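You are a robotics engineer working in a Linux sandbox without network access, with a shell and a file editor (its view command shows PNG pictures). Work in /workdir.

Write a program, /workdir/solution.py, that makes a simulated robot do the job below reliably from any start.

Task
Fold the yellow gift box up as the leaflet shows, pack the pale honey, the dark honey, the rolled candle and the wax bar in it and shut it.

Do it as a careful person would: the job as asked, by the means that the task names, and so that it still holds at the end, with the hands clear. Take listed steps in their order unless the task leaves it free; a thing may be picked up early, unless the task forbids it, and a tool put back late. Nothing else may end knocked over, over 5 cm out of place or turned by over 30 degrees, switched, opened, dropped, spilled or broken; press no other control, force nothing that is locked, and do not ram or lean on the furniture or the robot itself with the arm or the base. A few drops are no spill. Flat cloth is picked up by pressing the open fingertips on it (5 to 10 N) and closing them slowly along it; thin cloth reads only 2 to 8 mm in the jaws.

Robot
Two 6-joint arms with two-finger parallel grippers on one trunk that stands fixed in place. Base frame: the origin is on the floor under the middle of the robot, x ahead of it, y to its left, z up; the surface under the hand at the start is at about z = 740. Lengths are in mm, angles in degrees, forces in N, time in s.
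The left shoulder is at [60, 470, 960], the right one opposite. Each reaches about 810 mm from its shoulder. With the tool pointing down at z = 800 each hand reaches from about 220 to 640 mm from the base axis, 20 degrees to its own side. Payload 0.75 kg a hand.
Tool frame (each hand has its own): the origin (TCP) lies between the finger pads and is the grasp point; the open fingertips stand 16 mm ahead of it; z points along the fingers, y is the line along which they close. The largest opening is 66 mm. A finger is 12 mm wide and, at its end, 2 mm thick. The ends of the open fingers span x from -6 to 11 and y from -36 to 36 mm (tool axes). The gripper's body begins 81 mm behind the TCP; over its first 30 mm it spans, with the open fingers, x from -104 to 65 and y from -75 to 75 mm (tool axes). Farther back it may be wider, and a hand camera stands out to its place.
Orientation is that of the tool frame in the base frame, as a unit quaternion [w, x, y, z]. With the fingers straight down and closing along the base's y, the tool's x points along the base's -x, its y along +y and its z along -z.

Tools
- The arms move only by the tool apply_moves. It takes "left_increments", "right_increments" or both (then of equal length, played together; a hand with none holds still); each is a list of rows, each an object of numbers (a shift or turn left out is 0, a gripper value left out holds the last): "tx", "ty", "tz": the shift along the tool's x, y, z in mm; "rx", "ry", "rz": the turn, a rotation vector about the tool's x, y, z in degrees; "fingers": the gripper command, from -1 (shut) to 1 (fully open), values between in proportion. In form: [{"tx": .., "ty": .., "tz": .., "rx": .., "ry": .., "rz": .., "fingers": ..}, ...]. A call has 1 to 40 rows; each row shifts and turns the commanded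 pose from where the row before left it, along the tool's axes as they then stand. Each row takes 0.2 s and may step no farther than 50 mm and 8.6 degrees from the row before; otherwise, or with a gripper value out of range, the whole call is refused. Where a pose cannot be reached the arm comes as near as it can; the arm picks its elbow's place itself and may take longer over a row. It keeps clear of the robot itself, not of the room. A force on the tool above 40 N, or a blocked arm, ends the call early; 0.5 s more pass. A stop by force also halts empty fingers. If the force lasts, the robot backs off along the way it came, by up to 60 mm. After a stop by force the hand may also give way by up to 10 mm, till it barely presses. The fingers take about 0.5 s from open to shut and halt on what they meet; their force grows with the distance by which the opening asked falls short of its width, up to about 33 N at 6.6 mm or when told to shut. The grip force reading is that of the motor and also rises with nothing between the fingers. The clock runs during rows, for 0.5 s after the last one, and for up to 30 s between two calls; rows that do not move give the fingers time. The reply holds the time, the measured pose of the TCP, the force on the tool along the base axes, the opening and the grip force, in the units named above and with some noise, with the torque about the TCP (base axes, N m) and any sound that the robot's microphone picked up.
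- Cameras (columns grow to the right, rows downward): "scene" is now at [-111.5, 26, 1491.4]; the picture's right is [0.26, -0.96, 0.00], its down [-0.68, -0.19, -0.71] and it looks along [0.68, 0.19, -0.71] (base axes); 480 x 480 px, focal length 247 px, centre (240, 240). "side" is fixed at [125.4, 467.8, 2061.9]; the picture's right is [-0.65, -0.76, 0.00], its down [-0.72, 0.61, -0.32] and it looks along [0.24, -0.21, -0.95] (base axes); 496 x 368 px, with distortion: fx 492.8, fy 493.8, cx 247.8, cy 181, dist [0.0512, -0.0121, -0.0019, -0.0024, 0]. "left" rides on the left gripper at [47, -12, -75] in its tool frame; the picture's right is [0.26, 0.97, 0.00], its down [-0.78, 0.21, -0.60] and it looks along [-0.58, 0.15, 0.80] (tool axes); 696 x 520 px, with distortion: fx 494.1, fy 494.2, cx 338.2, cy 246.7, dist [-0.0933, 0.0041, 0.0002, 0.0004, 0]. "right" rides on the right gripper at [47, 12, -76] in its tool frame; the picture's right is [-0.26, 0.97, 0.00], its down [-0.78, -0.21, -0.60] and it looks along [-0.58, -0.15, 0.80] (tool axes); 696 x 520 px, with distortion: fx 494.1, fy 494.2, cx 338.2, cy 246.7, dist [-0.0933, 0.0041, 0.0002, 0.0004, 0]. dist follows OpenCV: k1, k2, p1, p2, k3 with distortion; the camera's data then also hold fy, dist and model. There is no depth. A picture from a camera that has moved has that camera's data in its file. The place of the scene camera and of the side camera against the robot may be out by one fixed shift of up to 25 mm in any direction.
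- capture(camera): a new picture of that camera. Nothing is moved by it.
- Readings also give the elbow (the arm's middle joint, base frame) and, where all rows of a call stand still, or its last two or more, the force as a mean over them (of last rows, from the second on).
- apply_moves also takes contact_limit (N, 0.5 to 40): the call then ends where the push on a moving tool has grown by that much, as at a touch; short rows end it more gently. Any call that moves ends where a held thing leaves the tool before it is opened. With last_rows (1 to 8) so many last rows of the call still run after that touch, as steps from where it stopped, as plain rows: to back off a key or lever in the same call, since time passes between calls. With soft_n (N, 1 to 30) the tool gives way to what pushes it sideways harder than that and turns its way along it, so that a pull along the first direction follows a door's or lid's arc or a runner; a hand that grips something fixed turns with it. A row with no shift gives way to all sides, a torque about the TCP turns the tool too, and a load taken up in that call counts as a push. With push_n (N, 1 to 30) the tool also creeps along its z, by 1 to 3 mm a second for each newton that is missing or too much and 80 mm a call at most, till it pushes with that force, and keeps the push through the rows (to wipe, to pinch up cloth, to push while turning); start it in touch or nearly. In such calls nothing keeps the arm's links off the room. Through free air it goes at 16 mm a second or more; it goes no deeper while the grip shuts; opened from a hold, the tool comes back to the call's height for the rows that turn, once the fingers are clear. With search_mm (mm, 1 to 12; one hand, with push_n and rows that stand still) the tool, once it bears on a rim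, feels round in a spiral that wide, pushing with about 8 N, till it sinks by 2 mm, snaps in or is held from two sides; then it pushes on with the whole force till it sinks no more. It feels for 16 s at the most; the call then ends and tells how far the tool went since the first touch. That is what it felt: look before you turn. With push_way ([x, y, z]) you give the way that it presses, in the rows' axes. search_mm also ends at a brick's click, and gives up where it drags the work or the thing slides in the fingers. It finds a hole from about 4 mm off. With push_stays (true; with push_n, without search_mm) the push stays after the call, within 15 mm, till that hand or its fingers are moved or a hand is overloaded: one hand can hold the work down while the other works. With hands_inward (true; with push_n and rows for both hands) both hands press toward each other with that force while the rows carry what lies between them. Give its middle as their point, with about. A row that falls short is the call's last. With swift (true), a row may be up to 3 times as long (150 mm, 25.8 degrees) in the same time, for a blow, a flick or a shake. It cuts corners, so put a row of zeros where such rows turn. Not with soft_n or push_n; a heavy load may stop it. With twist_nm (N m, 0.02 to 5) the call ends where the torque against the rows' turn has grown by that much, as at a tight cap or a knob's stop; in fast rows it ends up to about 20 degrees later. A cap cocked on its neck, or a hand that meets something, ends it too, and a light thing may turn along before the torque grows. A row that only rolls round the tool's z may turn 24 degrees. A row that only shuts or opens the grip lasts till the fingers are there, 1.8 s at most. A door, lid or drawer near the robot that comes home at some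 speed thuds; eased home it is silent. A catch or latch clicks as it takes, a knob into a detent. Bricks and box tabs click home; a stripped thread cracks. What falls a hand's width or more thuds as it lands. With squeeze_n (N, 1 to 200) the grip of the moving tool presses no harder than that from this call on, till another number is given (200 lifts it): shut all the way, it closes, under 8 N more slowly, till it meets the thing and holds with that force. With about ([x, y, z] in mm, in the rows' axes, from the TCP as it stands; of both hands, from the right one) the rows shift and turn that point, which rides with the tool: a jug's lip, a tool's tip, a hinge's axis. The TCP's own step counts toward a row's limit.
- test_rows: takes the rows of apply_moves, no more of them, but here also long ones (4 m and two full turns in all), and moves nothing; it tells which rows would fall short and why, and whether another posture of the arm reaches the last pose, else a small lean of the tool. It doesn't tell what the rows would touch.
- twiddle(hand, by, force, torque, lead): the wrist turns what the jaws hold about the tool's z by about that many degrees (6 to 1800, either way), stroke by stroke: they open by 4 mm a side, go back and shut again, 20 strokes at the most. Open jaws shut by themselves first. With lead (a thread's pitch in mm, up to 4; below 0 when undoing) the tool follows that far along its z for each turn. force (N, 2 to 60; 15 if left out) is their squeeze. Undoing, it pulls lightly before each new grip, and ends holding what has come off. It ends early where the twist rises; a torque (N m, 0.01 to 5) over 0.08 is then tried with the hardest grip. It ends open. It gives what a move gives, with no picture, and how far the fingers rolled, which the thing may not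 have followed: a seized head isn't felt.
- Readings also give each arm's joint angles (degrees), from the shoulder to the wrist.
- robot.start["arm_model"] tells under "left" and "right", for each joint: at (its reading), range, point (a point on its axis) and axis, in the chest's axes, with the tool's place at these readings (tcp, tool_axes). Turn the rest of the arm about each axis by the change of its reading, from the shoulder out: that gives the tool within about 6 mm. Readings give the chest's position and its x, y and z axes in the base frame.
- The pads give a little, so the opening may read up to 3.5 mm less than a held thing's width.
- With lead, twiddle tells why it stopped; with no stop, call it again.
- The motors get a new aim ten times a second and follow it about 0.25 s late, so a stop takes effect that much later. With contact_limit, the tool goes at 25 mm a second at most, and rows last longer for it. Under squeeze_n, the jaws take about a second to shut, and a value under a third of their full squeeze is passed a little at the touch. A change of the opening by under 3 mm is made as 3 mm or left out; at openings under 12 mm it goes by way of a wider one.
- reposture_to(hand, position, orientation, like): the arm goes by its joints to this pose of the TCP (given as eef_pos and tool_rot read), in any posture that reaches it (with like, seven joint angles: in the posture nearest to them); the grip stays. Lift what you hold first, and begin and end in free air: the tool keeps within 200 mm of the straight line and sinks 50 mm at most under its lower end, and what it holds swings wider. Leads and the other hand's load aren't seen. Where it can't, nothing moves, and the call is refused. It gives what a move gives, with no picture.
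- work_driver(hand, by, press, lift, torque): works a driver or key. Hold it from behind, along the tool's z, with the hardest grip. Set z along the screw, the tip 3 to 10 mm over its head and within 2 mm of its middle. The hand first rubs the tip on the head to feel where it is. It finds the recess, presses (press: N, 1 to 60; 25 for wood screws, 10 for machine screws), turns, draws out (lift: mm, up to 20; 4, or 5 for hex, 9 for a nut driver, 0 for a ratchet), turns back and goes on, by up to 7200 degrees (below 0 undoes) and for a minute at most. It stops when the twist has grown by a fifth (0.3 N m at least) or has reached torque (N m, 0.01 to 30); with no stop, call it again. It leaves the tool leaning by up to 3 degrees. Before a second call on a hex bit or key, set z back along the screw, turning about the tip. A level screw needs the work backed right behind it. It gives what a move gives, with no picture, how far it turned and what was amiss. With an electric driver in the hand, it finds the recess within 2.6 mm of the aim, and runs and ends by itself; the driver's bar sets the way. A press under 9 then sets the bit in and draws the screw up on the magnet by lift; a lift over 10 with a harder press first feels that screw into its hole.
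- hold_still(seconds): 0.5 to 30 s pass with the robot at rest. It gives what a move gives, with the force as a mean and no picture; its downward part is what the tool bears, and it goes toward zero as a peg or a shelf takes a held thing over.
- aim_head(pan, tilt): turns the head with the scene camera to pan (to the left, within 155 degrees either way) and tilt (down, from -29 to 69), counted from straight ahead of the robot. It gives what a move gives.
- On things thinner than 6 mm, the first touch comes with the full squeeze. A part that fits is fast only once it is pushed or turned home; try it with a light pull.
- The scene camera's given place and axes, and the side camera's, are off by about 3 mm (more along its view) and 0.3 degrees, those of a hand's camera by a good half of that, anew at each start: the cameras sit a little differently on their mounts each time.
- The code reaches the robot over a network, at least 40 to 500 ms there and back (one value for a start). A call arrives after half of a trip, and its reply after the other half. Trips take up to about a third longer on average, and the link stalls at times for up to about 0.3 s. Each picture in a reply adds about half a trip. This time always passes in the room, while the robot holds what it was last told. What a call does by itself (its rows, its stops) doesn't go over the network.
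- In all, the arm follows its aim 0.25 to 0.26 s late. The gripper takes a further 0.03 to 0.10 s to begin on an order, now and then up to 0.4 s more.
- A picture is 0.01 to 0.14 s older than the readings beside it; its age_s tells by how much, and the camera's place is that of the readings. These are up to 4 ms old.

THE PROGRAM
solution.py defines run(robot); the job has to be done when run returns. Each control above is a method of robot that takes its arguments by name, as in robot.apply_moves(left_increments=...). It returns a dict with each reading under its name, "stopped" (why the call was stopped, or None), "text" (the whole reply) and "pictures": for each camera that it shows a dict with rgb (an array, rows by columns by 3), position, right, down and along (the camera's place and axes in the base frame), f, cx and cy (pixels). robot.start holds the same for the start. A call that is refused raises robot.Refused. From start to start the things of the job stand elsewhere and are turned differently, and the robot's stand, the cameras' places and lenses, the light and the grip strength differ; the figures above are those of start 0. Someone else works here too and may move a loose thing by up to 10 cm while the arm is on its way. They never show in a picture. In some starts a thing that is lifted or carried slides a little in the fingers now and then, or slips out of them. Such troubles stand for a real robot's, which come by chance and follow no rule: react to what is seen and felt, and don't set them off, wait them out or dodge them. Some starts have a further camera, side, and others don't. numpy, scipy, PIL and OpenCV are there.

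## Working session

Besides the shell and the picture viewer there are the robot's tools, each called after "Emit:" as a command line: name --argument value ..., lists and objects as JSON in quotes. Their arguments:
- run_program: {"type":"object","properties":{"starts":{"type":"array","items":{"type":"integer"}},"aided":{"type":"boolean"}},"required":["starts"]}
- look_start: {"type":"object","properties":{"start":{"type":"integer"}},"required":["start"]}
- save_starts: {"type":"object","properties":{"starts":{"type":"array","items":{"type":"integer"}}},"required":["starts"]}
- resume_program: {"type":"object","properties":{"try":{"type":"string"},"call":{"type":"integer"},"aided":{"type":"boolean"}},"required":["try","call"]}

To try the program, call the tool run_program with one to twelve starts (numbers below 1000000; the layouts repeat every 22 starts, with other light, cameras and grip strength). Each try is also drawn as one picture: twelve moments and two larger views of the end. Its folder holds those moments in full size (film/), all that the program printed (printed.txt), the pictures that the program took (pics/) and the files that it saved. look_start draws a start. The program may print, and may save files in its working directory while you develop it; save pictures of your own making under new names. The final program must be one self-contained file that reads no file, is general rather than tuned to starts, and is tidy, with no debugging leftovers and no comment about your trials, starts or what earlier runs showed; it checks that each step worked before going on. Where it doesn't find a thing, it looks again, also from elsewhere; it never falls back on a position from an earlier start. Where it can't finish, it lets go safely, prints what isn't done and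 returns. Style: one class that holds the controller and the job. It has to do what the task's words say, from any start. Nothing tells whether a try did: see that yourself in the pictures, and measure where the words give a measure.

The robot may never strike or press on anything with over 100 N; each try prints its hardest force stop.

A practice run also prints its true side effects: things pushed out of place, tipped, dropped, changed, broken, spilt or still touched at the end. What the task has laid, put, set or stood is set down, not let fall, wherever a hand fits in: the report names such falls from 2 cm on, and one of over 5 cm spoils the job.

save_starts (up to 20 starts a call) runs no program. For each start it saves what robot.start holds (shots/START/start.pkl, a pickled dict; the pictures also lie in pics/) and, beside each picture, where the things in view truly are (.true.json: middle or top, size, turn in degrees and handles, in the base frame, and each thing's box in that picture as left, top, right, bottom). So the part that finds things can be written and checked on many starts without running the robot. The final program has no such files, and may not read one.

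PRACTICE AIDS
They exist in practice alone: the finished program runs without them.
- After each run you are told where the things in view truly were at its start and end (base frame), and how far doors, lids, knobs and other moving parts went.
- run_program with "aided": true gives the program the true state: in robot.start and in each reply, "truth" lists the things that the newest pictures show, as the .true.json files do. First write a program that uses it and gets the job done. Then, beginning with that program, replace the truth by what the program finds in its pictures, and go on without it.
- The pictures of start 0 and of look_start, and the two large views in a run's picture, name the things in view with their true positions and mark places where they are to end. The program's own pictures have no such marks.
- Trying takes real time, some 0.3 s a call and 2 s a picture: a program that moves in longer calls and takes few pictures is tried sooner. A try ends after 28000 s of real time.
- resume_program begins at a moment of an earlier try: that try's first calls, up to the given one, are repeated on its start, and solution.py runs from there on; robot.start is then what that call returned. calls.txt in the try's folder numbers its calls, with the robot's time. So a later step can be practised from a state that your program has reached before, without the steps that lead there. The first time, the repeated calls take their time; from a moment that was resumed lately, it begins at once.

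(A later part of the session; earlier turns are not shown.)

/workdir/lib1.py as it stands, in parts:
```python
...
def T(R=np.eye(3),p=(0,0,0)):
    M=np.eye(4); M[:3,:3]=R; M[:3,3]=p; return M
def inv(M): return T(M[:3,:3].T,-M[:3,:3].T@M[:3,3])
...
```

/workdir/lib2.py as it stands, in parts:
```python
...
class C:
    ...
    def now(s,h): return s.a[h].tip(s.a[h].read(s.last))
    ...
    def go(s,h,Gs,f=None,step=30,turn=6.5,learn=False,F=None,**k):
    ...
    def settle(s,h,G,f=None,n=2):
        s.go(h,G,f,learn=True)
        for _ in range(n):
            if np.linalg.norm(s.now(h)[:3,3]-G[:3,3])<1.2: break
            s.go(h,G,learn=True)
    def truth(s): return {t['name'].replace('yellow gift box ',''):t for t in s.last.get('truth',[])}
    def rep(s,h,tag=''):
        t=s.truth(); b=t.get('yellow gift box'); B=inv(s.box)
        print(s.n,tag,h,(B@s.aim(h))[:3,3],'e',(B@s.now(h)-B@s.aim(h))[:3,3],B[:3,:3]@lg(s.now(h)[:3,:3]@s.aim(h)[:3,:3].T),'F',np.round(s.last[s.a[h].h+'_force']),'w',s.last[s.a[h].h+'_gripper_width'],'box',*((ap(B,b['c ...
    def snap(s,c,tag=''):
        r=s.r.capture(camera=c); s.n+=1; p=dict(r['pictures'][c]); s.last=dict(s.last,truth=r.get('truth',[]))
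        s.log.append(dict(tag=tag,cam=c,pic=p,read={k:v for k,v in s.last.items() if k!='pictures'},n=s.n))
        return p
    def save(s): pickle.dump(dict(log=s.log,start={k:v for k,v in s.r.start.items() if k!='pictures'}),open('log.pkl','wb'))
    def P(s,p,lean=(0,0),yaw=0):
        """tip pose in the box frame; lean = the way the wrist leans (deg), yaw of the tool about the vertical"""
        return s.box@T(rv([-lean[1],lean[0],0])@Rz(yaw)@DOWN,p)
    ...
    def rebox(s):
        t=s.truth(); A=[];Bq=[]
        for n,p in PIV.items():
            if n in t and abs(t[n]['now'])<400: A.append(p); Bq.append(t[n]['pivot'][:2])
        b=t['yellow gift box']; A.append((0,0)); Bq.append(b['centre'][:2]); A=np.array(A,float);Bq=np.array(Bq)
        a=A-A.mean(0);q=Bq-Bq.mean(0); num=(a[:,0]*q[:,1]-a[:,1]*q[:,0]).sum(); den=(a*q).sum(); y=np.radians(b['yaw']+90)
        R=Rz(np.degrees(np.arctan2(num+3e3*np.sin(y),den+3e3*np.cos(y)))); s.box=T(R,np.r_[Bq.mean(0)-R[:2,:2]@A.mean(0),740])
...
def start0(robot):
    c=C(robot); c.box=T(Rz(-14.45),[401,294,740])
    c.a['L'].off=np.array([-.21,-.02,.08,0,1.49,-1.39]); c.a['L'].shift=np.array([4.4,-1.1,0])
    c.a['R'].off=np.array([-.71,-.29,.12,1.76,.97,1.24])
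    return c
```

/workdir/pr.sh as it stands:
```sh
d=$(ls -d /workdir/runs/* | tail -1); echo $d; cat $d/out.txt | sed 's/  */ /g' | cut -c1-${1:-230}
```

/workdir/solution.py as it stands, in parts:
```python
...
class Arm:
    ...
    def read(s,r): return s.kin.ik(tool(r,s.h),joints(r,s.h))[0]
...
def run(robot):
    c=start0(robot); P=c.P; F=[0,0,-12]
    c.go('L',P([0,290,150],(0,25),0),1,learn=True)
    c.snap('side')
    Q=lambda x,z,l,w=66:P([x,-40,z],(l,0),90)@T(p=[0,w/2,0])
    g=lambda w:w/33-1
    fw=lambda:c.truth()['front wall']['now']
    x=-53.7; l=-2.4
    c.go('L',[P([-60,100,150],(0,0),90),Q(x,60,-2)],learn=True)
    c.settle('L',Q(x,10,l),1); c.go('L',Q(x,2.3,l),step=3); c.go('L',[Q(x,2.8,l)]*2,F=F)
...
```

Emit:
run_program --starts '[0]' --aided true

```text
start 0: the program crashed; ended at 34 s after 18 calls; force stops 0; side effects: none; picture: runs/015_start0/film.png
truly, at the start (base frame, mm): yellow gift box middle [401.0, 294.0, 741.0], turned -104.0 degrees; pale honey middle [479.0, -148.0, 767.0], turned 146.0 degrees; yellow gift box inside top [405.0, 293.0, 743.0], turned -104.0 degrees; dark honey middle [413.0, -103.0, 767.0], turned 146.0 degrees; rolled candle middle [536.0, -65.0, 765.0], turned 146.0 degrees; wax bar middle [469.0, -20.0, 758.0], turned -124.0 degrees; yellow gift box right outer wall middle [370.0, 173.0, 741.0], turned to -0.0 degrees (shut 90.0, open 0.0); yellow gift box right front ear middle [288.0, 204.0, 741.0], turned to -0.0 degrees (shut 90.0, open 0.0); honey gift fittings board middle [474.0, -84.0, 744.0], turned 146.0 degrees; yellow gift box right wall top middle [361.0, 139.0, 741.0], turned to 0.0 degrees (shut 90.0, open 0.0); yellow gift box front wall middle [316.0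, 316.0, 741.0], turned to 0.0 degrees (shut 90.0, open 0.0); yellow gift box right back ear middle [456.0, 161.0, 741.0], turned to 0.0 degrees (shut 90.0, open 0.0); yellow gift box right inner wall middle [353.0, 106.0, 741.0], turned to 0.0 degrees (shut 90.0, open 0.0); yellow gift box back wall middle [486.0, 272.0, 741.0], turned to -0.0 degrees (shut 90.0, open 0.0); yellow gift box left front ear middle [345.0, 427.0, 741.0], turned to -0.0 degrees (shut 90.0, open 0.0); yellow gift box left outer wall middle [432.0, 415.0, 741.0], turned to -0.0 degrees (shut 90.0, open 0.0)
truly, at the end (base frame, mm): yellow gift box middle [406.0, 293.0, 742.0], turned -104.0 degrees; pale honey middle [479.0, -148.0, 767.0], turned 146.0 degrees; yellow gift box inside top [410.0, 292.0, 743.0], turned -104.0 degrees; dark honey middle [413.0, -103.0, 767.0], turned 146.0 degrees; rolled candle middle [536.0, -65.0, 765.0], turned 146.0 degrees; wax bar middle [469.0, -20.0, 758.0], turned -124.0 degrees; yellow gift box front wall middle [321.0, 314.0, 742.0], turned to 0.0 degrees (shut 90.0, open 0.0); yellow gift box right front ear middle [294.0, 202.0, 742.0], turned to 0.1 degrees (shut 90.0, open 0.0); yellow gift box right outer wall middle [375.0, 171.0, 742.0], turned to 0.0 degrees (shut 90.0, open 0.0); yellow gift box left front ear middle [350.0, 425.0, 742.0], turned to 0.1 degrees (shut 90.0, open 0.0); yellow gift box right wall top middle [367.0, 138.0, 742.0], turned to -0.0 degrees (shut 90.0, open 0.0); yellow gift box back wall middle [491.0, 271.0, 742.0], turned to -0.0 degrees (shut 90.0, open 0.0); yellow gift box left outer wall middle [436.0, 414.0, 742.0], turned to 0.0 degrees (shut 90.0, open 0.0); yellow gift box right inner wall middle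 [358.0, 104.0, 742.0], turned to 0.0 degrees (shut 90.0, open 0.0); yellow gift box right back ear middle [462.0, 160.0, 742.0], turned to 0.0 degrees (shut 90.0, open 0.0); yellow gift box left wall top middle [445.0, 448.0, 742.0], turned to 0.0 degrees (shut 90.0, open 0.0)
truly, parts that move: yellow gift box right outer wall turns from 90 (shut) to 0 (open) degrees: -0 at the start, -0 to -0 on the way, 0 at the end; yellow gift box right front ear turns from 90 (shut) to 0 (open) degrees: -0 at the start, -0 to 0.1 on the way, 0.1 at the end; yellow gift box right wall top turns from 90 (shut) to 0 (open) degrees: 0 at the start, 0 to 0 on the way, -0 at the end; yellow gift box front wall turns from 90 (shut) to 0 (open) degrees: 0 at the start, 0 to 0.4 on the way, 0 at the end; yellow gift box right back ear turns from 90 (shut) to 0 (open) degrees: 0 at the start, 0 to 0 on the way, 0 at the end; yellow gift box right inner wall turns from 90 (shut) to 0 (open) degrees: 0 at the start, 0 to 0 on the way, 0 at the end; yellow gift box back wall turns from 90 (shut) to 0 (open) degrees: -0 at the start, -0 to -0 on the way, -0 at the end; yellow gift box left front ear turns from 90 (shut) to 0 (open) degrees: -0 at the start, -0 to 0.1 on the way, 0.1 at the end
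Traceback (most recent call last):
  File "solution.py", line 179, in run
    c.go('L',[Q(x,2.8,29,w+5)]*3,g(w+5),F=F); c.rep('L','open')
    ~~~~^^^^^^^^^^^^^^^^^^^^^^^^^^^^^^^^^^^^
  File "solution.py", line 121, in go
    s.last=s.r.apply_moves(**{a.h+'_increments':[a.row(q,a.f if f is None else f,F) for q in qs[i:i+40]]},**k); s.n+=1
           ~~~~~~~~~~~~~~~^^^^^^^^^^^^^^^^^^^^^^^^^^^^^^^^^^^^^^^^^^^^^^^^^^^^^^^^^^^^^^^^^^^^^^^^^^^^^^^^^^^^
Refused: 1.1515151515151514 is not a number from -1 to 1
```

```bash
cd /workdir && ./pr.sh 300 | sed 's/e \[[^]]*\] \[[^]]*\]//'
```

```text
/workdir/runs/015_start0
10 55 L [-71.5 -40. 28.2]  F [-6. 2. 5.] w 32.8 box [-4. 1. 2.] -105 0 {}
11 29 L [-80.8 -40. 17.8]  F [ 6. -3. -4.] w 0.0 box [-5. 1. 2.] -105 0 {}
12 open L [-82.6 -40. 18.8]  F [1. 0. 8.] w 64.8 box [10. -0. 2.] -104 0 {}
13 back L [-86.7 -40. 2.8]  F [ 0. -2. 11.] w 65.2 box [10. -0. 2.] -104 0 {}
15 sq L [-85.7 -40. 2.8]  F [-4. 1. 15.] w 51.1 box [ 8. -1. 2.] -104 0 {}
16 55 L [-71.8 -40. 28.6]  F [-8. 4. 3.] w 15.7 box [5. 0. 2.] -104 0 {}
17 29 L [-81.3 -40. 18.1]  F [ 7. -3. -5.] w 0.0 box [5. 0. 2.] -104 0 {}
```

```bash
cd /workdir && cat lib1.py lib2.py > solution.py && cat >> solution.py <<'E'
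def run(robot):
    c=start0(robot); P=c.P; F=[0,0,-14]
    c.go('L',P([0,290,150],(0,25),0),1,learn=True)
    c.snap('side')
    Q=lambda x,z,l,w=66:P([x,-40,z],(l,0),90)@T(p=[0,w/2,0])
    A=lambda x,z,l,w=66:P([x,-40,z],(l,0),90)@T(p=[0,-w/2,0])
    g=lambda w:min(w/33-1,1)
    fw=lambda:c.truth()['front wall']['now']
    c.go('L',[P([-60,100,150],(0,0),90),Q(-56,60,-2)],learn=True)
    c.settle('L',A(-123,8,-3.5),1); c.go('L',[A(-123,.3,-3.5),A(-117,0,-3.5)],step=3); c.rep('L','push')
    x=(inv(c.box)@c.now('L')@[0,-33,0,1])[0]
    c.go('L',[Q(x,2.8,-2.6)]*2,F=F);c.rep('L','press')
    c.go('L',[Q(x,2.8,l,65) for l in(-2.5,-2.4,-2.2,-2,-1.8,-1.5,-1,0)],-1,F=F,squeeze_n=3);c.rep('L','sq')
    c.go('L',Q(x,2.8,55,62),turn=6,F=F); c.rep('L',55)
    if fw()<30: return
    c.go('L',Q(x,2.8,29,62),turn=6,F=F); c.rep('L',29)
    c.go('L',[Q(x,2.8,29,66)]*3,1,F=F); c.rep('L','open')
    c.go('L',[Q(x,2.8,0,66)],1,F=F); c.rep('L','back')
    w=63*np.cos(np.radians(fw()))+5
    c.go('L',[Q(x,2.8,0,w)],g(w),F=F); c.go('L',[Q(x,2.8,0,w-2)]*4,-1,F=F); c.rep('L','sq')
    c.go('L',Q(x,2.8,55,w-3),turn=6,F=F); c.rep('L',55)
    c.go('L',Q(x,2.8,29,w-3),turn=6,F=F); c.rep('L',29)
    c.go('L',[Q(x,2.8,29,w+5)]*3,g(w+5),F=F); c.rep('L','open')
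    c.go('L',[Q(x,5,0,w+5),Q(x,40,0,66)],1); c.rep('L','back'); c.rebox()
    H=lambda a,r,dz=0:P([-56.5,-30,1.4+dz],(a-90,0),90)@T(p=[0,0,-r])
    a0=fw()
    c.go('L',[H(a0,60),H(a0,30)])
    for a in(90,100,110,120,130):
        c.go('L',[H(fw(),30)],g(20)); c.go('L',[H(fw(),30)]*3,-1,squeeze_n=200); c.rep('L','grip')
        c.go('L',H(a,30,-1),turn=4); c.rep('L',a)
        c.go('L',H(a-20,30),turn=4); c.go('L',[H(a-20,30)]*2,g(40)); c.rep('L','rel'); c.go('L',[H(a-20,30)]*10); c.rep('L','rel'); c.rebox()
    c.go('L',[H(fw(),30)],g(20)); c.go('L',[H(fw(),30)]*3,-1); c.rep('L','grip'); c.go('L',H(90,30))
    for z in(5,10,20,40,70,100,130):
        c.go('L',H(90,30,z),step=10); c.rep('L',f'z{z}')
        if z in(40,130): c.snap('side'); c.rep('L'); c.snap('scene'); c.rep('L')
    c.go('L',H(90,30,0),step=10); c.go('L',[H(90,30)]*2,g(40)); c.rep('L','rel')
    c.go('L',[H(90,130),P([0,290,150],(0,25),0)]); c.snap('side'); c.rep('L')
    c.save()
E
true
```

```text
(no output)
```

Emit:
run_program --starts '[0]' --aided true

```text
start 0: the program ran to its end; ended at 22 s after 10 calls; force stops 1, the hardest at 41 N; side effects: gift is still touched; gift front is still touched; picture: runs/016_start0/film.png
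truly, at the start (base frame, mm): yellow gift box middle [401.0, 294.0, 741.0], turned -104.0 degrees; pale honey middle [479.0, -148.0, 767.0], turned 146.0 degrees; yellow gift box inside top [405.0, 293.0, 743.0], turned -104.0 degrees; dark honey middle [413.0, -103.0, 767.0], turned 146.0 degrees; rolled candle middle [536.0, -65.0, 765.0], turned 146.0 degrees; wax bar middle [469.0, -20.0, 758.0], turned -124.0 degrees; yellow gift box right outer wall middle [370.0, 173.0, 741.0], turned to -0.0 degrees (shut 90.0, open 0.0); yellow gift box right front ear middle [288.0, 204.0, 741.0], turned to -0.0 degrees (shut 90.0, open 0.0); honey gift fittings board middle [474.0, -84.0, 744.0], turned 146.0 degrees; yellow gift box right wall top middle [361.0, 139.0, 741.0], turned to 0.0 degrees (shut 90.0, open 0.0); yellow gift box front wall middle [316.0, 316.0, 741.0], turned to 0.0 degrees (shut 90.0, open 0.0); yellow gift box right back ear middle [456.0, 161.0, 741.0], turned to 0.0 degrees (shut 90.0, open 0.0); yellow gift box right inner wall middle [353.0, 106.0, 741.0], turned to 0.0 degrees (shut 90.0, open 0.0); yellow gift box back wall middle [486.0, 272.0, 741.0], turned to -0.0 degrees (shut 90.0, open 0.0); yellow gift box left front ear middle [345.0, 427.0, 741.0], turned to -0.0 degrees (shut 90.0, open 0.0); yellow gift box left outer wall middle [432.0, 415.0, 741.0], turned to -0.0 degrees (shut 90.0, open 0.0)
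truly, at the end (base frame, mm): yellow gift box middle [397.0, 297.0, 742.0], turned -103.0 degrees; pale honey middle [479.0, -148.0, 767.0], turned 146.0 degrees; yellow gift box inside top [401.0, 296.0, 744.0], turned -103.0 degrees; dark honey middle [413.0, -103.0, 767.0], turned 146.0 degrees; rolled candle middle [536.0, -65.0, 765.0], turned 146.0 degrees; wax bar middle [469.0, -20.0, 758.0], turned -124.0 degrees; yellow gift box front wall middle [312.0, 317.0, 745.0], turned to 5.9 degrees (shut 90.0, open 0.0); yellow gift box right front ear middle [286.0, 205.0, 745.0], turned to 0.0 degrees (shut 90.0, open 0.0); yellow gift box right outer wall middle [368.0, 175.0, 742.0], turned to 0.4 degrees (shut 90.0, open 0.0); yellow gift box right wall top middle [360.0, 141.0, 742.0], turned to -0.0 degrees (shut 90.0, open 0.0); yellow gift box left front ear middle [340.0, 429.0, 745.0], turned to 0.0 degrees (shut 90.0, open 0.0); yellow gift box back wall middle [483.0, 276.0, 742.0], turned to -0.4 degrees (shut 90.0, open 0.0); yellow gift box right inner wall middle [352.0, 108.0, 742.0], turned to -0.0 degrees (shut 90.0, open 0.0); yellow gift box left outer wall middle [427.0, 418.0, 742.0], turned to 0.1 degrees (shut 90.0, open 0.0); yellow gift box right back ear middle [455.0, 165.0, 742.0], turned to 0.1 degrees (shut 90.0, open 0.0); yellow gift box left wall top middle [435.0, 452.0, 743.0], turned to -0.1 degrees (shut 90.0, open 0.0)
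truly, parts that move: yellow gift box right outer wall turns from 90 (shut) to 0 (open) degrees: -0 at the start, -0 to 0.4 on the way, 0.4 at the end; yellow gift box right front ear turns from 90 (shut) to 0 (open) degrees: -0 at the start, -0 to -0 on the way, 0 at the end; yellow gift box right wall top turns from 90 (shut) to 0 (open) degrees: 0 at the start, 0 to 0 on the way, -0 at the end; yellow gift box front wall turns from 90 (shut) to 0 (open) degrees: 0 at the start, 0 to 6.5 on the way, 5.9 at the end; yellow gift box right back ear turns from 90 (shut) to 0 (open) degrees: 0 at the start, 0 to 0.1 on the way, 0.1 at the end; yellow gift box right inner wall turns from 90 (shut) to 0 (open) degrees: 0 at the start, 0 to 0 on the way, -0 at the end; yellow gift box back wall turns from 90 (shut) to 0 (open) degrees: -0 at the start, -0.4 to -0 on the way, -0.4 at the end; yellow gift box left front ear turns from 90 (shut) to 0 (open) degrees: -0 at the start, -0 to -0 on the way, 0 at the end
```

```bash
cd /workdir && ./pr.sh 300 | sed 's/L \[[^]]*\]//'
```

```text
/workdir/runs/016_start0
7 push  e [-5.5 0.6 -0.8] [ 0.3 0.7 -0.4] F [-13. 6. 14.] w 66.1 box [ 0. -0. 1.] -104 0 {}
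8 press  e [-0.1 0.4 -0.4] [ 0. 0.1 -0.4] F [-5. 3. 20.] w 66.1 box [ 0. -0. 1.] -104 0 {}
9 sq  e [ 0.3 0.3 -0.8] [ 0.1 -0.5 -0.2] F [-3. 3. 17.] w 61.4 box [-1. -0. 2.] -104 0 {'fw': 1.9}
STOP stopped in row 7 (left hand): the force on the tool passed its limit at 41 N (the readings are from after the 
10 55  e [0. 0. 0.] [0. 0. 0.] F [ 5. -3. -3.] w 52.7 box [-3. 1. 2.] -104 0 {'fw': 6.5}
```

```bash
cd /workdir && python3 - <<'E'
s=open('solution.py').read()
a=s.index("    c.settle('L',A(-123"); b=s.index("    c.go('L',[Q(x,2.8,l,65)")
s=s[:a]+"""    x=-54.3
    c.settle('L',Q(x,8,-3),1); c.go('L',[Q(x,3,-3)],step=2); c.rep('L','land')
    c.go('L',[Q(x,2.5,-2.8)]*2,F=F);c.rep('L','press')
"""+s[b:]
s=s.replace("turn=6,F=F","turn=3,F=F").replace("F=[0,0,-14]","F=[0,0,-12]").replace("(-2.5,-2.4,-2.2,-2,-1.8,-1.5,-1,0)","(-2.8,-2.6,-2.4,-2.2,-2,-1.8,-1.5,-1,0)")
open('solution.py','w').write(s)
E
```

```text
(no output)
```

Emit:
run_program --starts '[0]' --aided true

```text
start 0: the program ran to its end; ended at 23 s after 10 calls; force stops 0; side effects: gift is still touched; gift back is still touched; picture: runs/017_start0/film.png
truly, at the start (base frame, mm): yellow gift box middle [401.0, 294.0, 741.0], turned -104.0 degrees; pale honey middle [479.0, -148.0, 767.0], turned 146.0 degrees; yellow gift box inside top [405.0, 293.0, 743.0], turned -104.0 degrees; dark honey middle [413.0, -103.0, 767.0], turned 146.0 degrees; rolled candle middle [536.0, -65.0, 765.0], turned 146.0 degrees; wax bar middle [469.0, -20.0, 758.0], turned -124.0 degrees; yellow gift box right outer wall middle [370.0, 173.0, 741.0], turned to -0.0 degrees (shut 90.0, open 0.0); yellow gift box right front ear middle [288.0, 204.0, 741.0], turned to -0.0 degrees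 (shut 90.0, open 0.0); honey gift fittings board middle [474.0, -84.0, 744.0], turned 146.0 degrees; yellow gift box right wall top middle [361.0, 139.0, 741.0], turned to 0.0 degrees (shut 90.0, open 0.0); yellow gift box front wall middle [316.0, 316.0, 741.0], turned to 0.0 degrees (shut 90.0, open 0.0); yellow gift box right back ear middle [456.0, 161.0, 741.0], turned to 0.0 degrees (shut 90.0, open 0.0); yellow gift box right inner wall middle [353.0, 106.0, 741.0], turned to 0.0 degrees (shut 90.0, open 0.0); yellow gift box back wall middle [486.0, 272.0, 741.0], turned to -0.0 degrees (shut 90.0, open 0.0); yellow gift box left front ear middle [345.0, 427.0, 741.0], turned to -0.0 degrees (shut 90.0, open 0.0); yellow gift box left outer wall middle [432.0, 415.0, 741.0], turned to -0.0 degrees (shut 90.0, open 0.0)
truly, at the end (base frame, mm): yellow gift box middle [389.0, 300.0, 745.0], turned -103.0 degrees; pale honey middle [479.0, -148.0, 767.0], turned 146.0 degrees; yellow gift box inside top [393.0, 299.0, 747.0], turned -103.0 degrees; dark honey middle [413.0, -103.0, 767.0], turned 146.0 degrees; rolled candle middle [536.0, -65.0, 765.0], turned 146.0 degrees; wax bar middle [469.0, -20.0, 758.0], turned -124.0 degrees; yellow gift box front wall middle [304.0, 320.0, 751.0], turned to 6.8 degrees (shut 90.0, open 0.0); yellow gift box right front ear middle [278.0, 208.0, 749.0], turned to 0.2 degrees (shut 90.0, open 0.0); yellow gift box right outer wall middle [360.0, 179.0, 743.0], turned to 1.0 degrees (shut 90.0, open 0.0); yellow gift box right wall top middle [352.0, 145.0, 743.0], turned to 0.0 degrees (shut 90.0, open 0.0); yellow gift box back wall middle [475.0, 280.0, 744.0], turned to 1.2 degrees (shut 90.0, open 0.0); yellow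 gift box left front ear middle [332.0, 432.0, 753.0], turned to -0.0 degrees (shut 90.0, open 0.0); yellow gift box right back ear middle [447.0, 168.0, 742.0], turned to 1.2 degrees (shut 90.0, open 0.0); yellow gift box right inner wall middle [344.0, 111.0, 743.0], turned to 0.0 degrees (shut 90.0, open 0.0); yellow gift box left outer wall middle [418.0, 422.0, 748.0], turned to -0.3 degrees (shut 90.0, open 0.0); yellow gift box left wall top middle [426.0, 456.0, 748.0], turned to -0.1 degrees (shut 90.0, open 0.0)
truly, parts that move: yellow gift box right outer wall turns from 90 (shut) to 0 (open) degrees: -0 at the start, -0 to 1.2 on the way, 1 at the end; yellow gift box right front ear turns from 90 (shut) to 0 (open) degrees: -0 at the start, -0 to 0.2 on the way, 0.2 at the end; yellow gift box right wall top turns from 90 (shut) to 0 (open) degrees: 0 at the start, 0 to 0 on the way, 0 at the end; yellow gift box front wall turns from 90 (shut) to 0 (open) degrees: 0 at the start, 0 to 6.8 on the way, 6.8 at the end; yellow gift box right back ear turns from 90 (shut) to 0 (open) degrees: 0 at the start, 0 to 1.2 on the way, 1.2 at the end; yellow gift box right inner wall turns from 90 (shut) to 0 (open) degrees: 0 at the start, 0 to 0 on the way, 0 at the end; yellow gift box back wall turns from 90 (shut) to 0 (open) degrees: -0 at the start, -0 to 1.2 on the way, 1.2 at the end; yellow gift box left front ear turns from 90 (shut) to 0 (open) degrees: -0 at the start, -0 to -0 on the way, -0 at the end
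```

```bash
cd /workdir && ./pr.sh 300 | sed 's/L \[[^]]*\]//'
```

```text
/workdir/runs/017_start0
7 land  e [-1.2 1.4 0.2] [0. 0.3 0.1] F [-4. 3. 4.] w 66.1 box [ 0. -0. 1.] -104 0 {}
8 press  e [-1.2 1.2 0.3] [ 0.1 0. -0.2] F [-3. 3. 19.] w 65.9 box [ 0. -0. 1.] -104 0 {}
9 sq  e [-1.7 1. -0.5] [-0.2 0. -0.1] F [-9. 5. 20.] w 61.9 box [-1. -0. 2.] -104 0 {'fw': 2.5}
10 55  e [ -3.7 2.9 -11.7] [ 0.3 0.3 -0.5] F [-6. 3. 3.] w 24.1 box [-12. 3. 4.] -103 2 {'fw': 6.8, 'row': 1.2, 'bw': 1.0, 'rbe': 1.2}
```

```bash
cd /workdir && python3 - <<'E'
s=open('solution.py').read()
a=s.index("    c.go('L',Q(x,2.8,55,62)"); b=s.index("    if fw()<30")
s=s[:a]+"""    for a in(8,16,22,28,34,40,46,55):
        c.go('L',Q(x,2.8,a,62),turn=3,F=F); c.rep('L',f"{a} g{c.last['left_grasp_force']}")
        if a in(8,22,28,34): c.snap('left',a); c.snap('side')
    c.save()
"""+s[b:]
s=s.replace("squeeze_n=3","squeeze_n=6").replace("x=-54.3","x=-53.3")
open('solution.py','w').write(s)
E
```

```text
(no output)
```

Emit:
run_program --starts '[0]' --aided true

```text
start 0: the program crashed; ended at 58 s after 35 calls; force stops 0; side effects: none; picture: runs/018_start0/film.png
truly, at the start (base frame, mm): yellow gift box middle [401.0, 294.0, 741.0], turned -104.0 degrees; pale honey middle [479.0, -148.0, 767.0], turned 146.0 degrees; yellow gift box inside top [405.0, 293.0, 743.0], turned -104.0 degrees; dark honey middle [413.0, -103.0, 767.0], turned 146.0 degrees; rolled candle middle [536.0, -65.0, 765.0], turned 146.0 degrees; wax bar middle [469.0, -20.0, 758.0], turned -124.0 degrees; yellow gift box right outer wall middle [370.0, 173.0, 741.0], turned to -0.0 degrees (shut 90.0, open 0.0); yellow gift box right front ear middle [288.0, 204.0, 741.0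], turned to -0.0 degrees (shut 90.0, open 0.0); honey gift fittings board middle [474.0, -84.0, 744.0], turned 146.0 degrees; yellow gift box right wall top middle [361.0, 139.0, 741.0], turned to 0.0 degrees (shut 90.0, open 0.0); yellow gift box front wall middle [316.0, 316.0, 741.0], turned to 0.0 degrees (shut 90.0, open 0.0); yellow gift box right back ear middle [456.0, 161.0, 741.0], turned to 0.0 degrees (shut 90.0, open 0.0); yellow gift box right inner wall middle [353.0, 106.0, 741.0], turned to 0.0 degrees (shut 90.0, open 0.0); yellow gift box back wall middle [486.0, 272.0, 741.0], turned to -0.0 degrees (shut 90.0, open 0.0); yellow gift box left front ear middle [345.0, 427.0, 741.0], turned to -0.0 degrees (shut 90.0, open 0.0); yellow gift box left outer wall middle [432.0, 415.0, 741.0], turned to -0.0 degrees (shut 90.0, open 0.0)
truly, at the end (base frame, mm): yellow gift box middle [403.0, 293.0, 742.0], turned -104.0 degrees; pale honey middle [479.0, -148.0, 767.0], turned 146.0 degrees; yellow gift box inside top [407.0, 292.0, 743.0], turned -104.0 degrees; dark honey middle [413.0, -103.0, 767.0], turned 146.0 degrees; rolled candle middle [536.0, -65.0, 765.0], turned 146.0 degrees; wax bar middle [469.0, -20.0, 758.0], turned -124.0 degrees; yellow gift box front wall middle [326.0, 312.0, 763.0], turned to 43.2 degrees (shut 90.0, open 0.0); yellow gift box right front ear middle [299.0, 200.0, 762.0], turned to 0.0 degrees (shut 90.0, open 0.0); yellow gift box right outer wall middle [373.0, 172.0, 742.0], turned to 0.0 degrees (shut 90.0, open 0.0); yellow gift box left front ear middle [355.0, 423.0, 762.0], turned to 0.0 degrees (shut 90.0, open 0.0); yellow gift box right wall top middle [364.0, 138.0, 742.0], turned to -0.0 degrees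 (shut 90.0, open 0.0); yellow gift box back wall middle [489.0, 271.0, 742.0], turned to -0.0 degrees (shut 90.0, open 0.0); yellow gift box right inner wall middle [356.0, 105.0, 742.0], turned to -0.0 degrees (shut 90.0, open 0.0); yellow gift box left outer wall middle [434.0, 414.0, 742.0], turned to 0.1 degrees (shut 90.0, open 0.0); yellow gift box right back ear middle [459.0, 160.0, 742.0], turned to 0.0 degrees (shut 90.0, open 0.0); yellow gift box left wall top middle [442.0, 448.0, 742.0], turned to 0.0 degrees (shut 90.0, open 0.0)
truly, parts that move: yellow gift box right outer wall turns from 90 (shut) to 0 (open) degrees: -0 at the start, -0 to 0.1 on the way, 0 at the end; yellow gift box right front ear turns from 90 (shut) to 0 (open) degrees: -0 at the start, -0 to -0 on the way, 0 at the end; yellow gift box right wall top turns from 90 (shut) to 0 (open) degrees: 0 at the start, 0 to 0 on the way, -0 at the end; yellow gift box front wall turns from 90 (shut) to 0 (open) degrees: 0 at the start, 0 to 85.7 on the way, 43.2 at the end; yellow gift box right back ear turns from 90 (shut) to 0 (open) degrees: 0 at the start, 0 to 0 on the way, 0 at the end; yellow gift box right inner wall turns from 90 (shut) to 0 (open) degrees: 0 at the start, 0 to 0 on the way, -0 at the end; yellow gift box back wall turns from 90 (shut) to 0 (open) degrees: -0 at the start, -0 to -0 on the way, -0 at the end; yellow gift box left front ear turns from 90 (shut) to 0 (open) degrees: -0 at the start, -0 to -0 on the way, 0 at the end
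Traceback (most recent call last):
  File "solution.py", line 189, in run
    c.go('L',[H(a0,60),H(a0,30)])
    ~~~~^^^^^^^^^^^^^^^^^^^^^^^^^
  File "solution.py", line 121, in go
    s.last=s.r.apply_moves(**{a.h+'_increments':[a.row(q,a.f if f is None else f,F) for q in qs[i:i+40]]},**k); s.n+=1
           ~~~~~~~~~~~~~~~^^^^^^^^^^^^^^^^^^^^^^^^^^^^^^^^^^^^^^^^^^^^^^^^^^^^^^^^^^^^^^^^^^^^^^^^^^^^^^^^^^^^
Refused: row 4 steps farther than a row can; nothing moved
```

```bash
cd /workdir && ./pr.sh 300 | sed 's/L \[[^]]*\]//'
```

```text
/workdir/runs/018_start0
7 land  e [-0.4 0.5 0.5] [ 0.1 0.1 -0.2] F [-3. 3. 4.] w 66.1 box [ 0. -0. 1.] -104 0 {}
8 press  e [-0.6 0.5 0.2] [-0.1 0.1 -0. ] F [-3. 1. 17.] w 65.9 box [ 0. -0. 2.] -104 0 {}
9 sq  e [-0.9 0.6 -0.1] [ 0.1 0.1 -0.1] F [-9. 4. 19.] w 64.6 box [-1. -0. 2.] -104 0 {'fw': 2.9}
10 8 g4.7  e [-2.4 0.5 0.4] [0. 0.3 0.1] F [-8. 5. 19.] w 64.3 box [-1. -0. 1.] -104 0 {'fw': 11.5}
13 16 g6.7  e [-2. 0.2 0.3] [-0.1 0.4 0. ] F [-9. 5. 21.] w 63.9 box [-1. -0. 1.] -104 0 {'fw': 19.8}
14 22 g6.1  e [-1.8 0.3 0.4] [ 0.2 0.1 -0. ] F [-10. 5. 21.] w 63.5 box [-1. -0. 1.] -104 0 {'fw': 25.8}
17 28 g4.3  e [-1.4 0.5 0.6] [-0.1 0.2 0.1] F [-10. 7. 24.] w 63.4 box [ 0. -0. 1.] -104 0 {'fw': 32.1}
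20 34 g3.6  e [-1.5 0.5 0.6] [ 0. -0. -0.1] F [-10. 5. 21.] w 62.8 box [ 0. -0. 1.] -104 0 {'fw': 38.1}
23 40 g4.5  e [-1.1 0.3 0.4] [-0.1 0.3 -0.1] F [-8. 4. 23.] w 62.3 box [ 0. -0. 1.] -104 0 {'fw': 44.4}
24 46 g3.6  e [-1.1 0.5 0.7] [-0. 0.1 -0.2] F [-8. 4. 22.] w 61.9 box [ 0. -0. 1.] -104 0 {'fw': 50.4}
25 55 g4.5  e [-2.2 0.4 0.1] [-0.3 0.7 -0.4] F [-10. 5. 21.] w 60.1 box [ 0. -0. 1.] -104 0 {'fw': 58.5}
26 29  e [-2.3 -0.2 0.7] [-0.2 0.6 -0.4] F [ 3. -1. 10.] w 59.9 box [1. 0. 1.] -104 0 {'fw': 31.3}
27 open  e [-0.7 -0.4 0.3] [-0.1 -0. -0.5] F [ 4. -1. 9.] w 65.0 box [2. 0. 2.] -104 0 {'fw': 28.0}
28 back  e [-1.2 -0.5 0.1] [ 0.1 0.5 -0.1] F [ 5. -4. 2.] w 66.1 box [2. 0. 2.] -104 0 {'fw': 27.7}
30 sq  e [-1.1 -0.4 -0.3] [-0.1 0.1 -0.2] F [-7. 5. 15.] w 52.7 box [-1. -0. 2.] -104 0 {'fw': 28.7}
31 55  e [-0.5 -0.2 -2.2] [-0.4 0.3 -0.3] F [-8. 4. 18.] w 50.0 box [-1. -0. 1.] -104 0 {'fw': 85.7}
32 29  e [-0.6 -0.4 -0.3] [-0.1 0.5 -0.7] F [ 5. -2. 7.] w 50.4 box [-1. -0. 1.] -104 0 {'fw': 59.9}
33 open  e [ 0.9 -1. 0.2] [-0.3 -0. -0.4] F [ 7. -3. 7.] w 64.6 box [ 2. -0. 2.] -104 0 {'fw': 43.2}
34 back  e [ 2.4 -0.5 -1.8] [-0.1 -0.1 -0.4] F [ 3. -1. -5.] w 65.3 box [ 2. -0. 2.] -104 0 {'fw': 43.2}
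unreachable  29.864488555076324
unreachable  120.84833565597283
unreachable  170.92164069301603
unreachable  188.6447790158078
unreachable  195.1272068307058
unreachable  202.2777985439257
```

```bash
cd /workdir && cat lib1.py lib2.py > solution.py && cat >> solution.py <<'E'
def run(robot):
    c=start0(robot); P=c.P; F=[0,0,-12]
    c.go('L',P([0,290,150],(0,25),0),1,learn=True)
    c.snap('side')
    Q=lambda x,z,l,w=66:P([x,-40,z],(l,0),90)@T(p=[0,w/2,0])
    g=lambda w:min(w/33-1,1)
    fw=lambda:c.truth()['front wall']['now']
    c.go('L',[P([-60,100,150],(0,0),90),Q(-56,60,-2)],learn=True)
    x=-53.3
    c.settle('L',Q(x,8,-3),1); c.go('L',[Q(x,3,-3)],step=2)
    c.go('L',[Q(x,2.5,-2.8)]*2,F=F)
    c.go('L',[Q(x,2.8,l,65) for l in(-2.8,-2.6,-2.4,-2.2,-2,-1.8,-1.5,-1,0)],-1,F=F,squeeze_n=6);c.rep('L','sq')
    c.go('L',Q(x,2.8,55,62),turn=3,F=F); c.rep('L',55)
    if fw()<30: return
    c.go('L',Q(x,2.8,29,62),turn=3,F=F)
    c.go('L',[Q(x,2.8,29,66)]*3,1,F=F); c.rep('L','open')
    c.go('L',[Q(x,2.8,0,66)],1,F=F)
    w=63*np.cos(np.radians(fw()))+5
    c.go('L',[Q(x,2.8,0,w)],g(w),F=F); c.go('L',[Q(x,2.8,0,w-2)]*4,-1,F=F)
    c.go('L',Q(x,2.8,45,w-5),turn=3,F=F); c.rep('L',45)
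    c.go('L',Q(x,2.8,10,w-5),turn=3,F=F); c.go('L',[Q(x,2.8,10,66)]*2,1,F=F); c.go('L',[Q(x,2.8,0,66)],1,F=F); c.rep('L','open')
    for w in(55,45,35,25,15,5):
        c.go('L',[Q(x,2.8,0,w)]*2,g(w),F=F,squeeze_n=200); c.rep('L',f"w{w} g{c.last['left_grasp_force']}")
    c.go('L',[Q(x,4,0,20),Q(x,4,0,40),Q(x,4,0,66)],1); c.rep('L','rel'); c.rebox()
    H=lambda a,r,dz=0:P([-56.5,-40,1.4+dz],(a-90,0),90)@T(p=[0,0,-r])
    for a,t in((90,0),(90,10),(100,0),(110,0),(120,0),(130,0),(140,0),(140,10)):
        c.go('L',[Q(x,5,0,66),Q(x,2.3,0,66)],step=3)
        for w in(50,35,20,5): c.go('L',[Q(x,2.8,0,w)],g(w),F=F)
        c.go('L',[H(90,25)],g(7)); c.go('L',[H(90,25)]*2,-1)
        c.go('L',H(a,25,-1),turn=4)
        if t: c.go('L',[H(a,25,-1)]*(5*t))
        c.rep('L',f'{a} {t}')
        c.go('L',H(90,25),turn=4); c.go('L',[H(90,25)],g(25)); c.go('L',[H(90,25)],g(45)); c.go('L',[H(90,25)],1); c.rep('L','rel')
        c.go('L',[H(90,70)]); c.rep('L','rel'); c.rebox()
        if fw()>100: break
    c.save()
E
true
```

```text
(no output)
```

Emit:
run_program --starts '[0]' --aided true

```text
start 0: the program ran to its end; ended at 28 s after 10 calls; force stops 0; side effects: none; picture: runs/019_start0/film.png
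truly, at the start (base frame, mm): yellow gift box middle [401.0, 294.0, 741.0], turned -104.0 degrees; pale honey middle [479.0, -148.0, 767.0], turned 146.0 degrees; yellow gift box inside top [405.0, 293.0, 743.0], turned -104.0 degrees; dark honey middle [413.0, -103.0, 767.0], turned 146.0 degrees; rolled candle middle [536.0, -65.0, 765.0], turned 146.0 degrees; wax bar middle [469.0, -20.0, 758.0], turned -124.0 degrees; yellow gift box right outer wall middle [370.0, 173.0, 741.0], turned to -0.0 degrees (shut 90.0, open 0.0); yellow gift box right front ear middle [288.0, 204.0, 741.0], turned to -0.0 degrees (shut 90.0, open 0.0); honey gift fittings board middle [474.0, -84.0, 744.0], turned 146.0 degrees; yellow gift box right wall top middle [361.0, 139.0, 741.0], turned to 0.0 degrees (shut 90.0, open 0.0); yellow gift box front wall middle [316.0, 316.0, 741.0], turned to 0.0 degrees (shut 90.0, open 0.0); yellow gift box right back ear middle [456.0, 161.0, 741.0], turned to 0.0 degrees (shut 90.0, open 0.0); yellow gift box right inner wall middle [353.0, 106.0, 741.0], turned to 0.0 degrees (shut 90.0, open 0.0); yellow gift box back wall middle [486.0, 272.0, 741.0], turned to -0.0 degrees (shut 90.0, open 0.0); yellow gift box left front ear middle [345.0, 427.0, 741.0], turned to -0.0 degrees (shut 90.0, open 0.0); yellow gift box left outer wall middle [432.0, 415.0, 741.0], turned to -0.0 degrees (shut 90.0, open 0.0)
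truly, at the end (base frame, mm): yellow gift box middle [397.0, 296.0, 742.0], turned -105.0 degrees; pale honey middle [479.0, -148.0, 767.0], turned 146.0 degrees; yellow gift box inside top [401.0, 295.0, 743.0], turned -105.0 degrees; dark honey middle [413.0, -103.0, 767.0], turned 146.0 degrees; rolled candle middle [536.0, -65.0, 765.0], turned 146.0 degrees; wax bar middle [469.0, -20.0, 758.0], turned -124.0 degrees; yellow gift box front wall middle [313.0, 319.0, 744.0], turned to 4.2 degrees (shut 90.0, open 0.0); yellow gift box right front ear middle [284.0, 207.0, 744.0], turned to 0.0 degrees (shut 90.0, open 0.0); yellow gift box right outer wall middle [365.0, 175.0, 742.0], turned to 0.0 degrees (shut 90.0, open 0.0); yellow gift box right wall top middle [356.0, 141.0, 742.0], turned to -0.0 degrees (shut 90.0, open 0.0); yellow gift box back wall middle [482.0, 273.0, 742.0], turned to -0.0 degrees (shut 90.0, open 0.0); yellow gift box left front ear middle [344.0, 429.0, 744.0], turned to 0.0 degrees (shut 90.0, open 0.0); yellow gift box right back ear middle [451.0, 162.0, 742.0], turned to 0.0 degrees (shut 90.0, open 0.0); yellow gift box left outer wall middle [430.0, 416.0, 742.0], turned to 0.1 degrees (shut 90.0, open 0.0); yellow gift box right inner wall middle [347.0, 108.0, 742.0], turned to -0.0 degrees (shut 90.0, open 0.0); yellow gift box left wall top middle [439.0, 450.0, 742.0], turned to 0.0 degrees (shut 90.0, open 0.0)
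truly, parts that move: yellow gift box right outer wall turns from 90 (shut) to 0 (open) degrees: -0 at the start, -0 to -0 on the way, 0 at the end; yellow gift box right front ear turns from 90 (shut) to 0 (open) degrees: -0 at the start, -0 to -0 on the way, 0 at the end; yellow gift box right wall top turns from 90 (shut) to 0 (open) degrees: 0 at the start, 0 to 0 on the way, -0 at the end; yellow gift box front wall turns from 90 (shut) to 0 (open) degrees: 0 at the start, 0 to 4.2 on the way, 4.2 at the end; yellow gift box right back ear turns from 90 (shut) to 0 (open) degrees: 0 at the start, 0 to 0 on the way, 0 at the end; yellow gift box right inner wall turns from 90 (shut) to 0 (open) degrees: 0 at the start, 0 to 0 on the way, -0 at the end; yellow gift box back wall turns from 90 (shut) to 0 (open) degrees: -0 at the start, -0 to -0 on the way, -0 at the end; yellow gift box left front ear turns from 90 (shut) to 0 (open) degrees: -0 at the start, -0 to -0 on the way, 0 at the end
```

```bash
cd /workdir && ./pr.sh 300 | sed 's/L \[[^]]*\]//;s/\] \[[^]]*\]/]/'
```

```text
/workdir/runs/019_start0
9 sq  e [-1.2 -0.2 -0.3] F [-8. 5. 21.] w 64.3 box [-1. -0. 2.] -104 0 {'fw': 2.6}
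10 55  e [ -3. 3.5 -12. ] F [-7. 3. 3.] w 18.5 box [-4. 1. 2.] -105 0 {'fw': 4.2}
```

```bash
cd /workdir && python3 - <<'E'
s=open('solution.py').read()
s=s.replace("    c.go('L',Q(x,2.8,55,62),turn=3,F=F); c.rep('L',55)","    for a in(8,16,24,32,40,48,55): c.go('L',Q(x,2.8,a,63),turn=3,F=F)\n    c.rep('L',55)")
s=s.replace("    c.go('L',Q(x,2.8,45,w-5),turn=3,F=F); c.rep('L',45)","    for a in(15,30,45): c.go('L',Q(x,2.8,a,w-5),turn=3,F=F)\n    c.rep('L',45)")
open('solution.py','w').write(s)
E
```

```text
(no output)
```

Emit:
run_program --starts '[0]' --aided true

```text
start 0: the program ran to its end; ended at 280 s after 142 calls; force stops 1, the hardest at 40 N; side effects: none; picture: runs/020_start0/film.png
truly, at the start (base frame, mm): yellow gift box middle [401.0, 294.0, 741.0], turned -104.0 degrees; pale honey middle [479.0, -148.0, 767.0], turned 146.0 degrees; yellow gift box inside top [405.0, 293.0, 743.0], turned -104.0 degrees; dark honey middle [413.0, -103.0, 767.0], turned 146.0 degrees; rolled candle middle [536.0, -65.0, 765.0], turned 146.0 degrees; wax bar middle [469.0, -20.0, 758.0], turned -124.0 degrees; yellow gift box right outer wall middle [370.0, 173.0, 741.0], turned to -0.0 degrees (shut 90.0, open 0.0); yellow gift box right front ear middle [288.0, 204.0, 741.0], turned to -0.0 degrees (shut 90.0, open 0.0); honey gift fittings board middle [474.0, -84.0, 744.0], turned 146.0 degrees; yellow gift box right wall top middle [361.0, 139.0, 741.0], turned to 0.0 degrees (shut 90.0, open 0.0); yellow gift box front wall middle [316.0, 316.0, 741.0], turned to 0.0 degrees (shut 90.0, open 0.0); yellow gift box right back ear middle [456.0, 161.0, 741.0], turned to 0.0 degrees (shut 90.0, open 0.0); yellow gift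 box right inner wall middle [353.0, 106.0, 741.0], turned to 0.0 degrees (shut 90.0, open 0.0); yellow gift box back wall middle [486.0, 272.0, 741.0], turned to -0.0 degrees (shut 90.0, open 0.0); yellow gift box left front ear middle [345.0, 427.0, 741.0], turned to -0.0 degrees (shut 90.0, open 0.0); yellow gift box left outer wall middle [432.0, 415.0, 741.0], turned to -0.0 degrees (shut 90.0, open 0.0)
truly, at the end (base frame, mm): yellow gift box middle [442.0, 285.0, 742.0], turned -97.0 degrees; pale honey middle [479.0, -148.0, 767.0], turned 146.0 degrees; yellow gift box inside top [446.0, 284.0, 743.0], turned -97.0 degrees; dark honey middle [413.0, -103.0, 767.0], turned 146.0 degrees; rolled candle middle [536.0, -65.0, 765.0], turned 146.0 degrees; wax bar middle [469.0, -20.0, 758.0], turned -124.0 degrees; yellow gift box front wall middle [382.0, 293.0, 772.0], turned to 82.6 degrees (shut 90.0, open 0.0); yellow gift box right front ear middle [367.0, 179.0, 771.0], turned to -1.2 degrees (shut 90.0, open 0.0); yellow gift box right outer wall middle [426.0, 161.0, 742.0], turned to 0.2 degrees (shut 90.0, open 0.0); yellow gift box right wall top middle [422.0, 126.0, 742.0], turned to 0.0 degrees (shut 90.0, open 0.0); yellow gift box left front ear middle [397.0, 407.0, 771.0], turned to -1.2 degrees (shut 90.0, open 0.0); yellow gift box back wall middle [530.0, 273.0, 742.0], turned to -0.0 degrees (shut 90.0, open 0.0); yellow gift box right back ear middle [513.0, 160.0, 742.0], turned to 0.4 degrees (shut 90.0, open 0.0); yellow gift box right inner wall middle [417.0, 92.0, 742.0], turned to -0.0 degrees (shut 90.0, open 0.0); yellow gift box left outer wall middle [458.0, 409.0, 742.0], turned to 0.0 degrees (shut 90.0, open 0.0); yellow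 gift box left wall top middle [463.0, 443.0, 742.0], turned to 0.0 degrees (shut 90.0, open 0.0)
truly, parts that move: yellow gift box right outer wall turns from 90 (shut) to 0 (open) degrees: -0 at the start, -0.5 to 0.5 on the way, 0.2 at the end; yellow gift box right front ear turns from 90 (shut) to 0 (open) degrees: -0 at the start, -5.8 to -0 on the way, -1.2 at the end; yellow gift box right wall top turns from 90 (shut) to 0 (open) degrees: 0 at the start, -0.1 to 0 on the way, 0 at the end; yellow gift box front wall turns from 90 (shut) to 0 (open) degrees: 0 at the start, 0 to 138.8 on the way, 82.6 at the end; yellow gift box right back ear turns from 90 (shut) to 0 (open) degrees: 0 at the start, 0 to 0.4 on the way, 0.4 at the end; yellow gift box right inner wall turns from 90 (shut) to 0 (open) degrees: 0 at the start, -0.1 to 0 on the way, -0 at the end; yellow gift box back wall turns from 90 (shut) to 0 (open) degrees: -0 at the start, -0.1 to 7.4 on the way, -0 at the end; yellow gift box left front ear turns from 90 (shut) to 0 (open) degrees: -0 at the start, -5.8 to -0 on the way, -1.2 at the end
```

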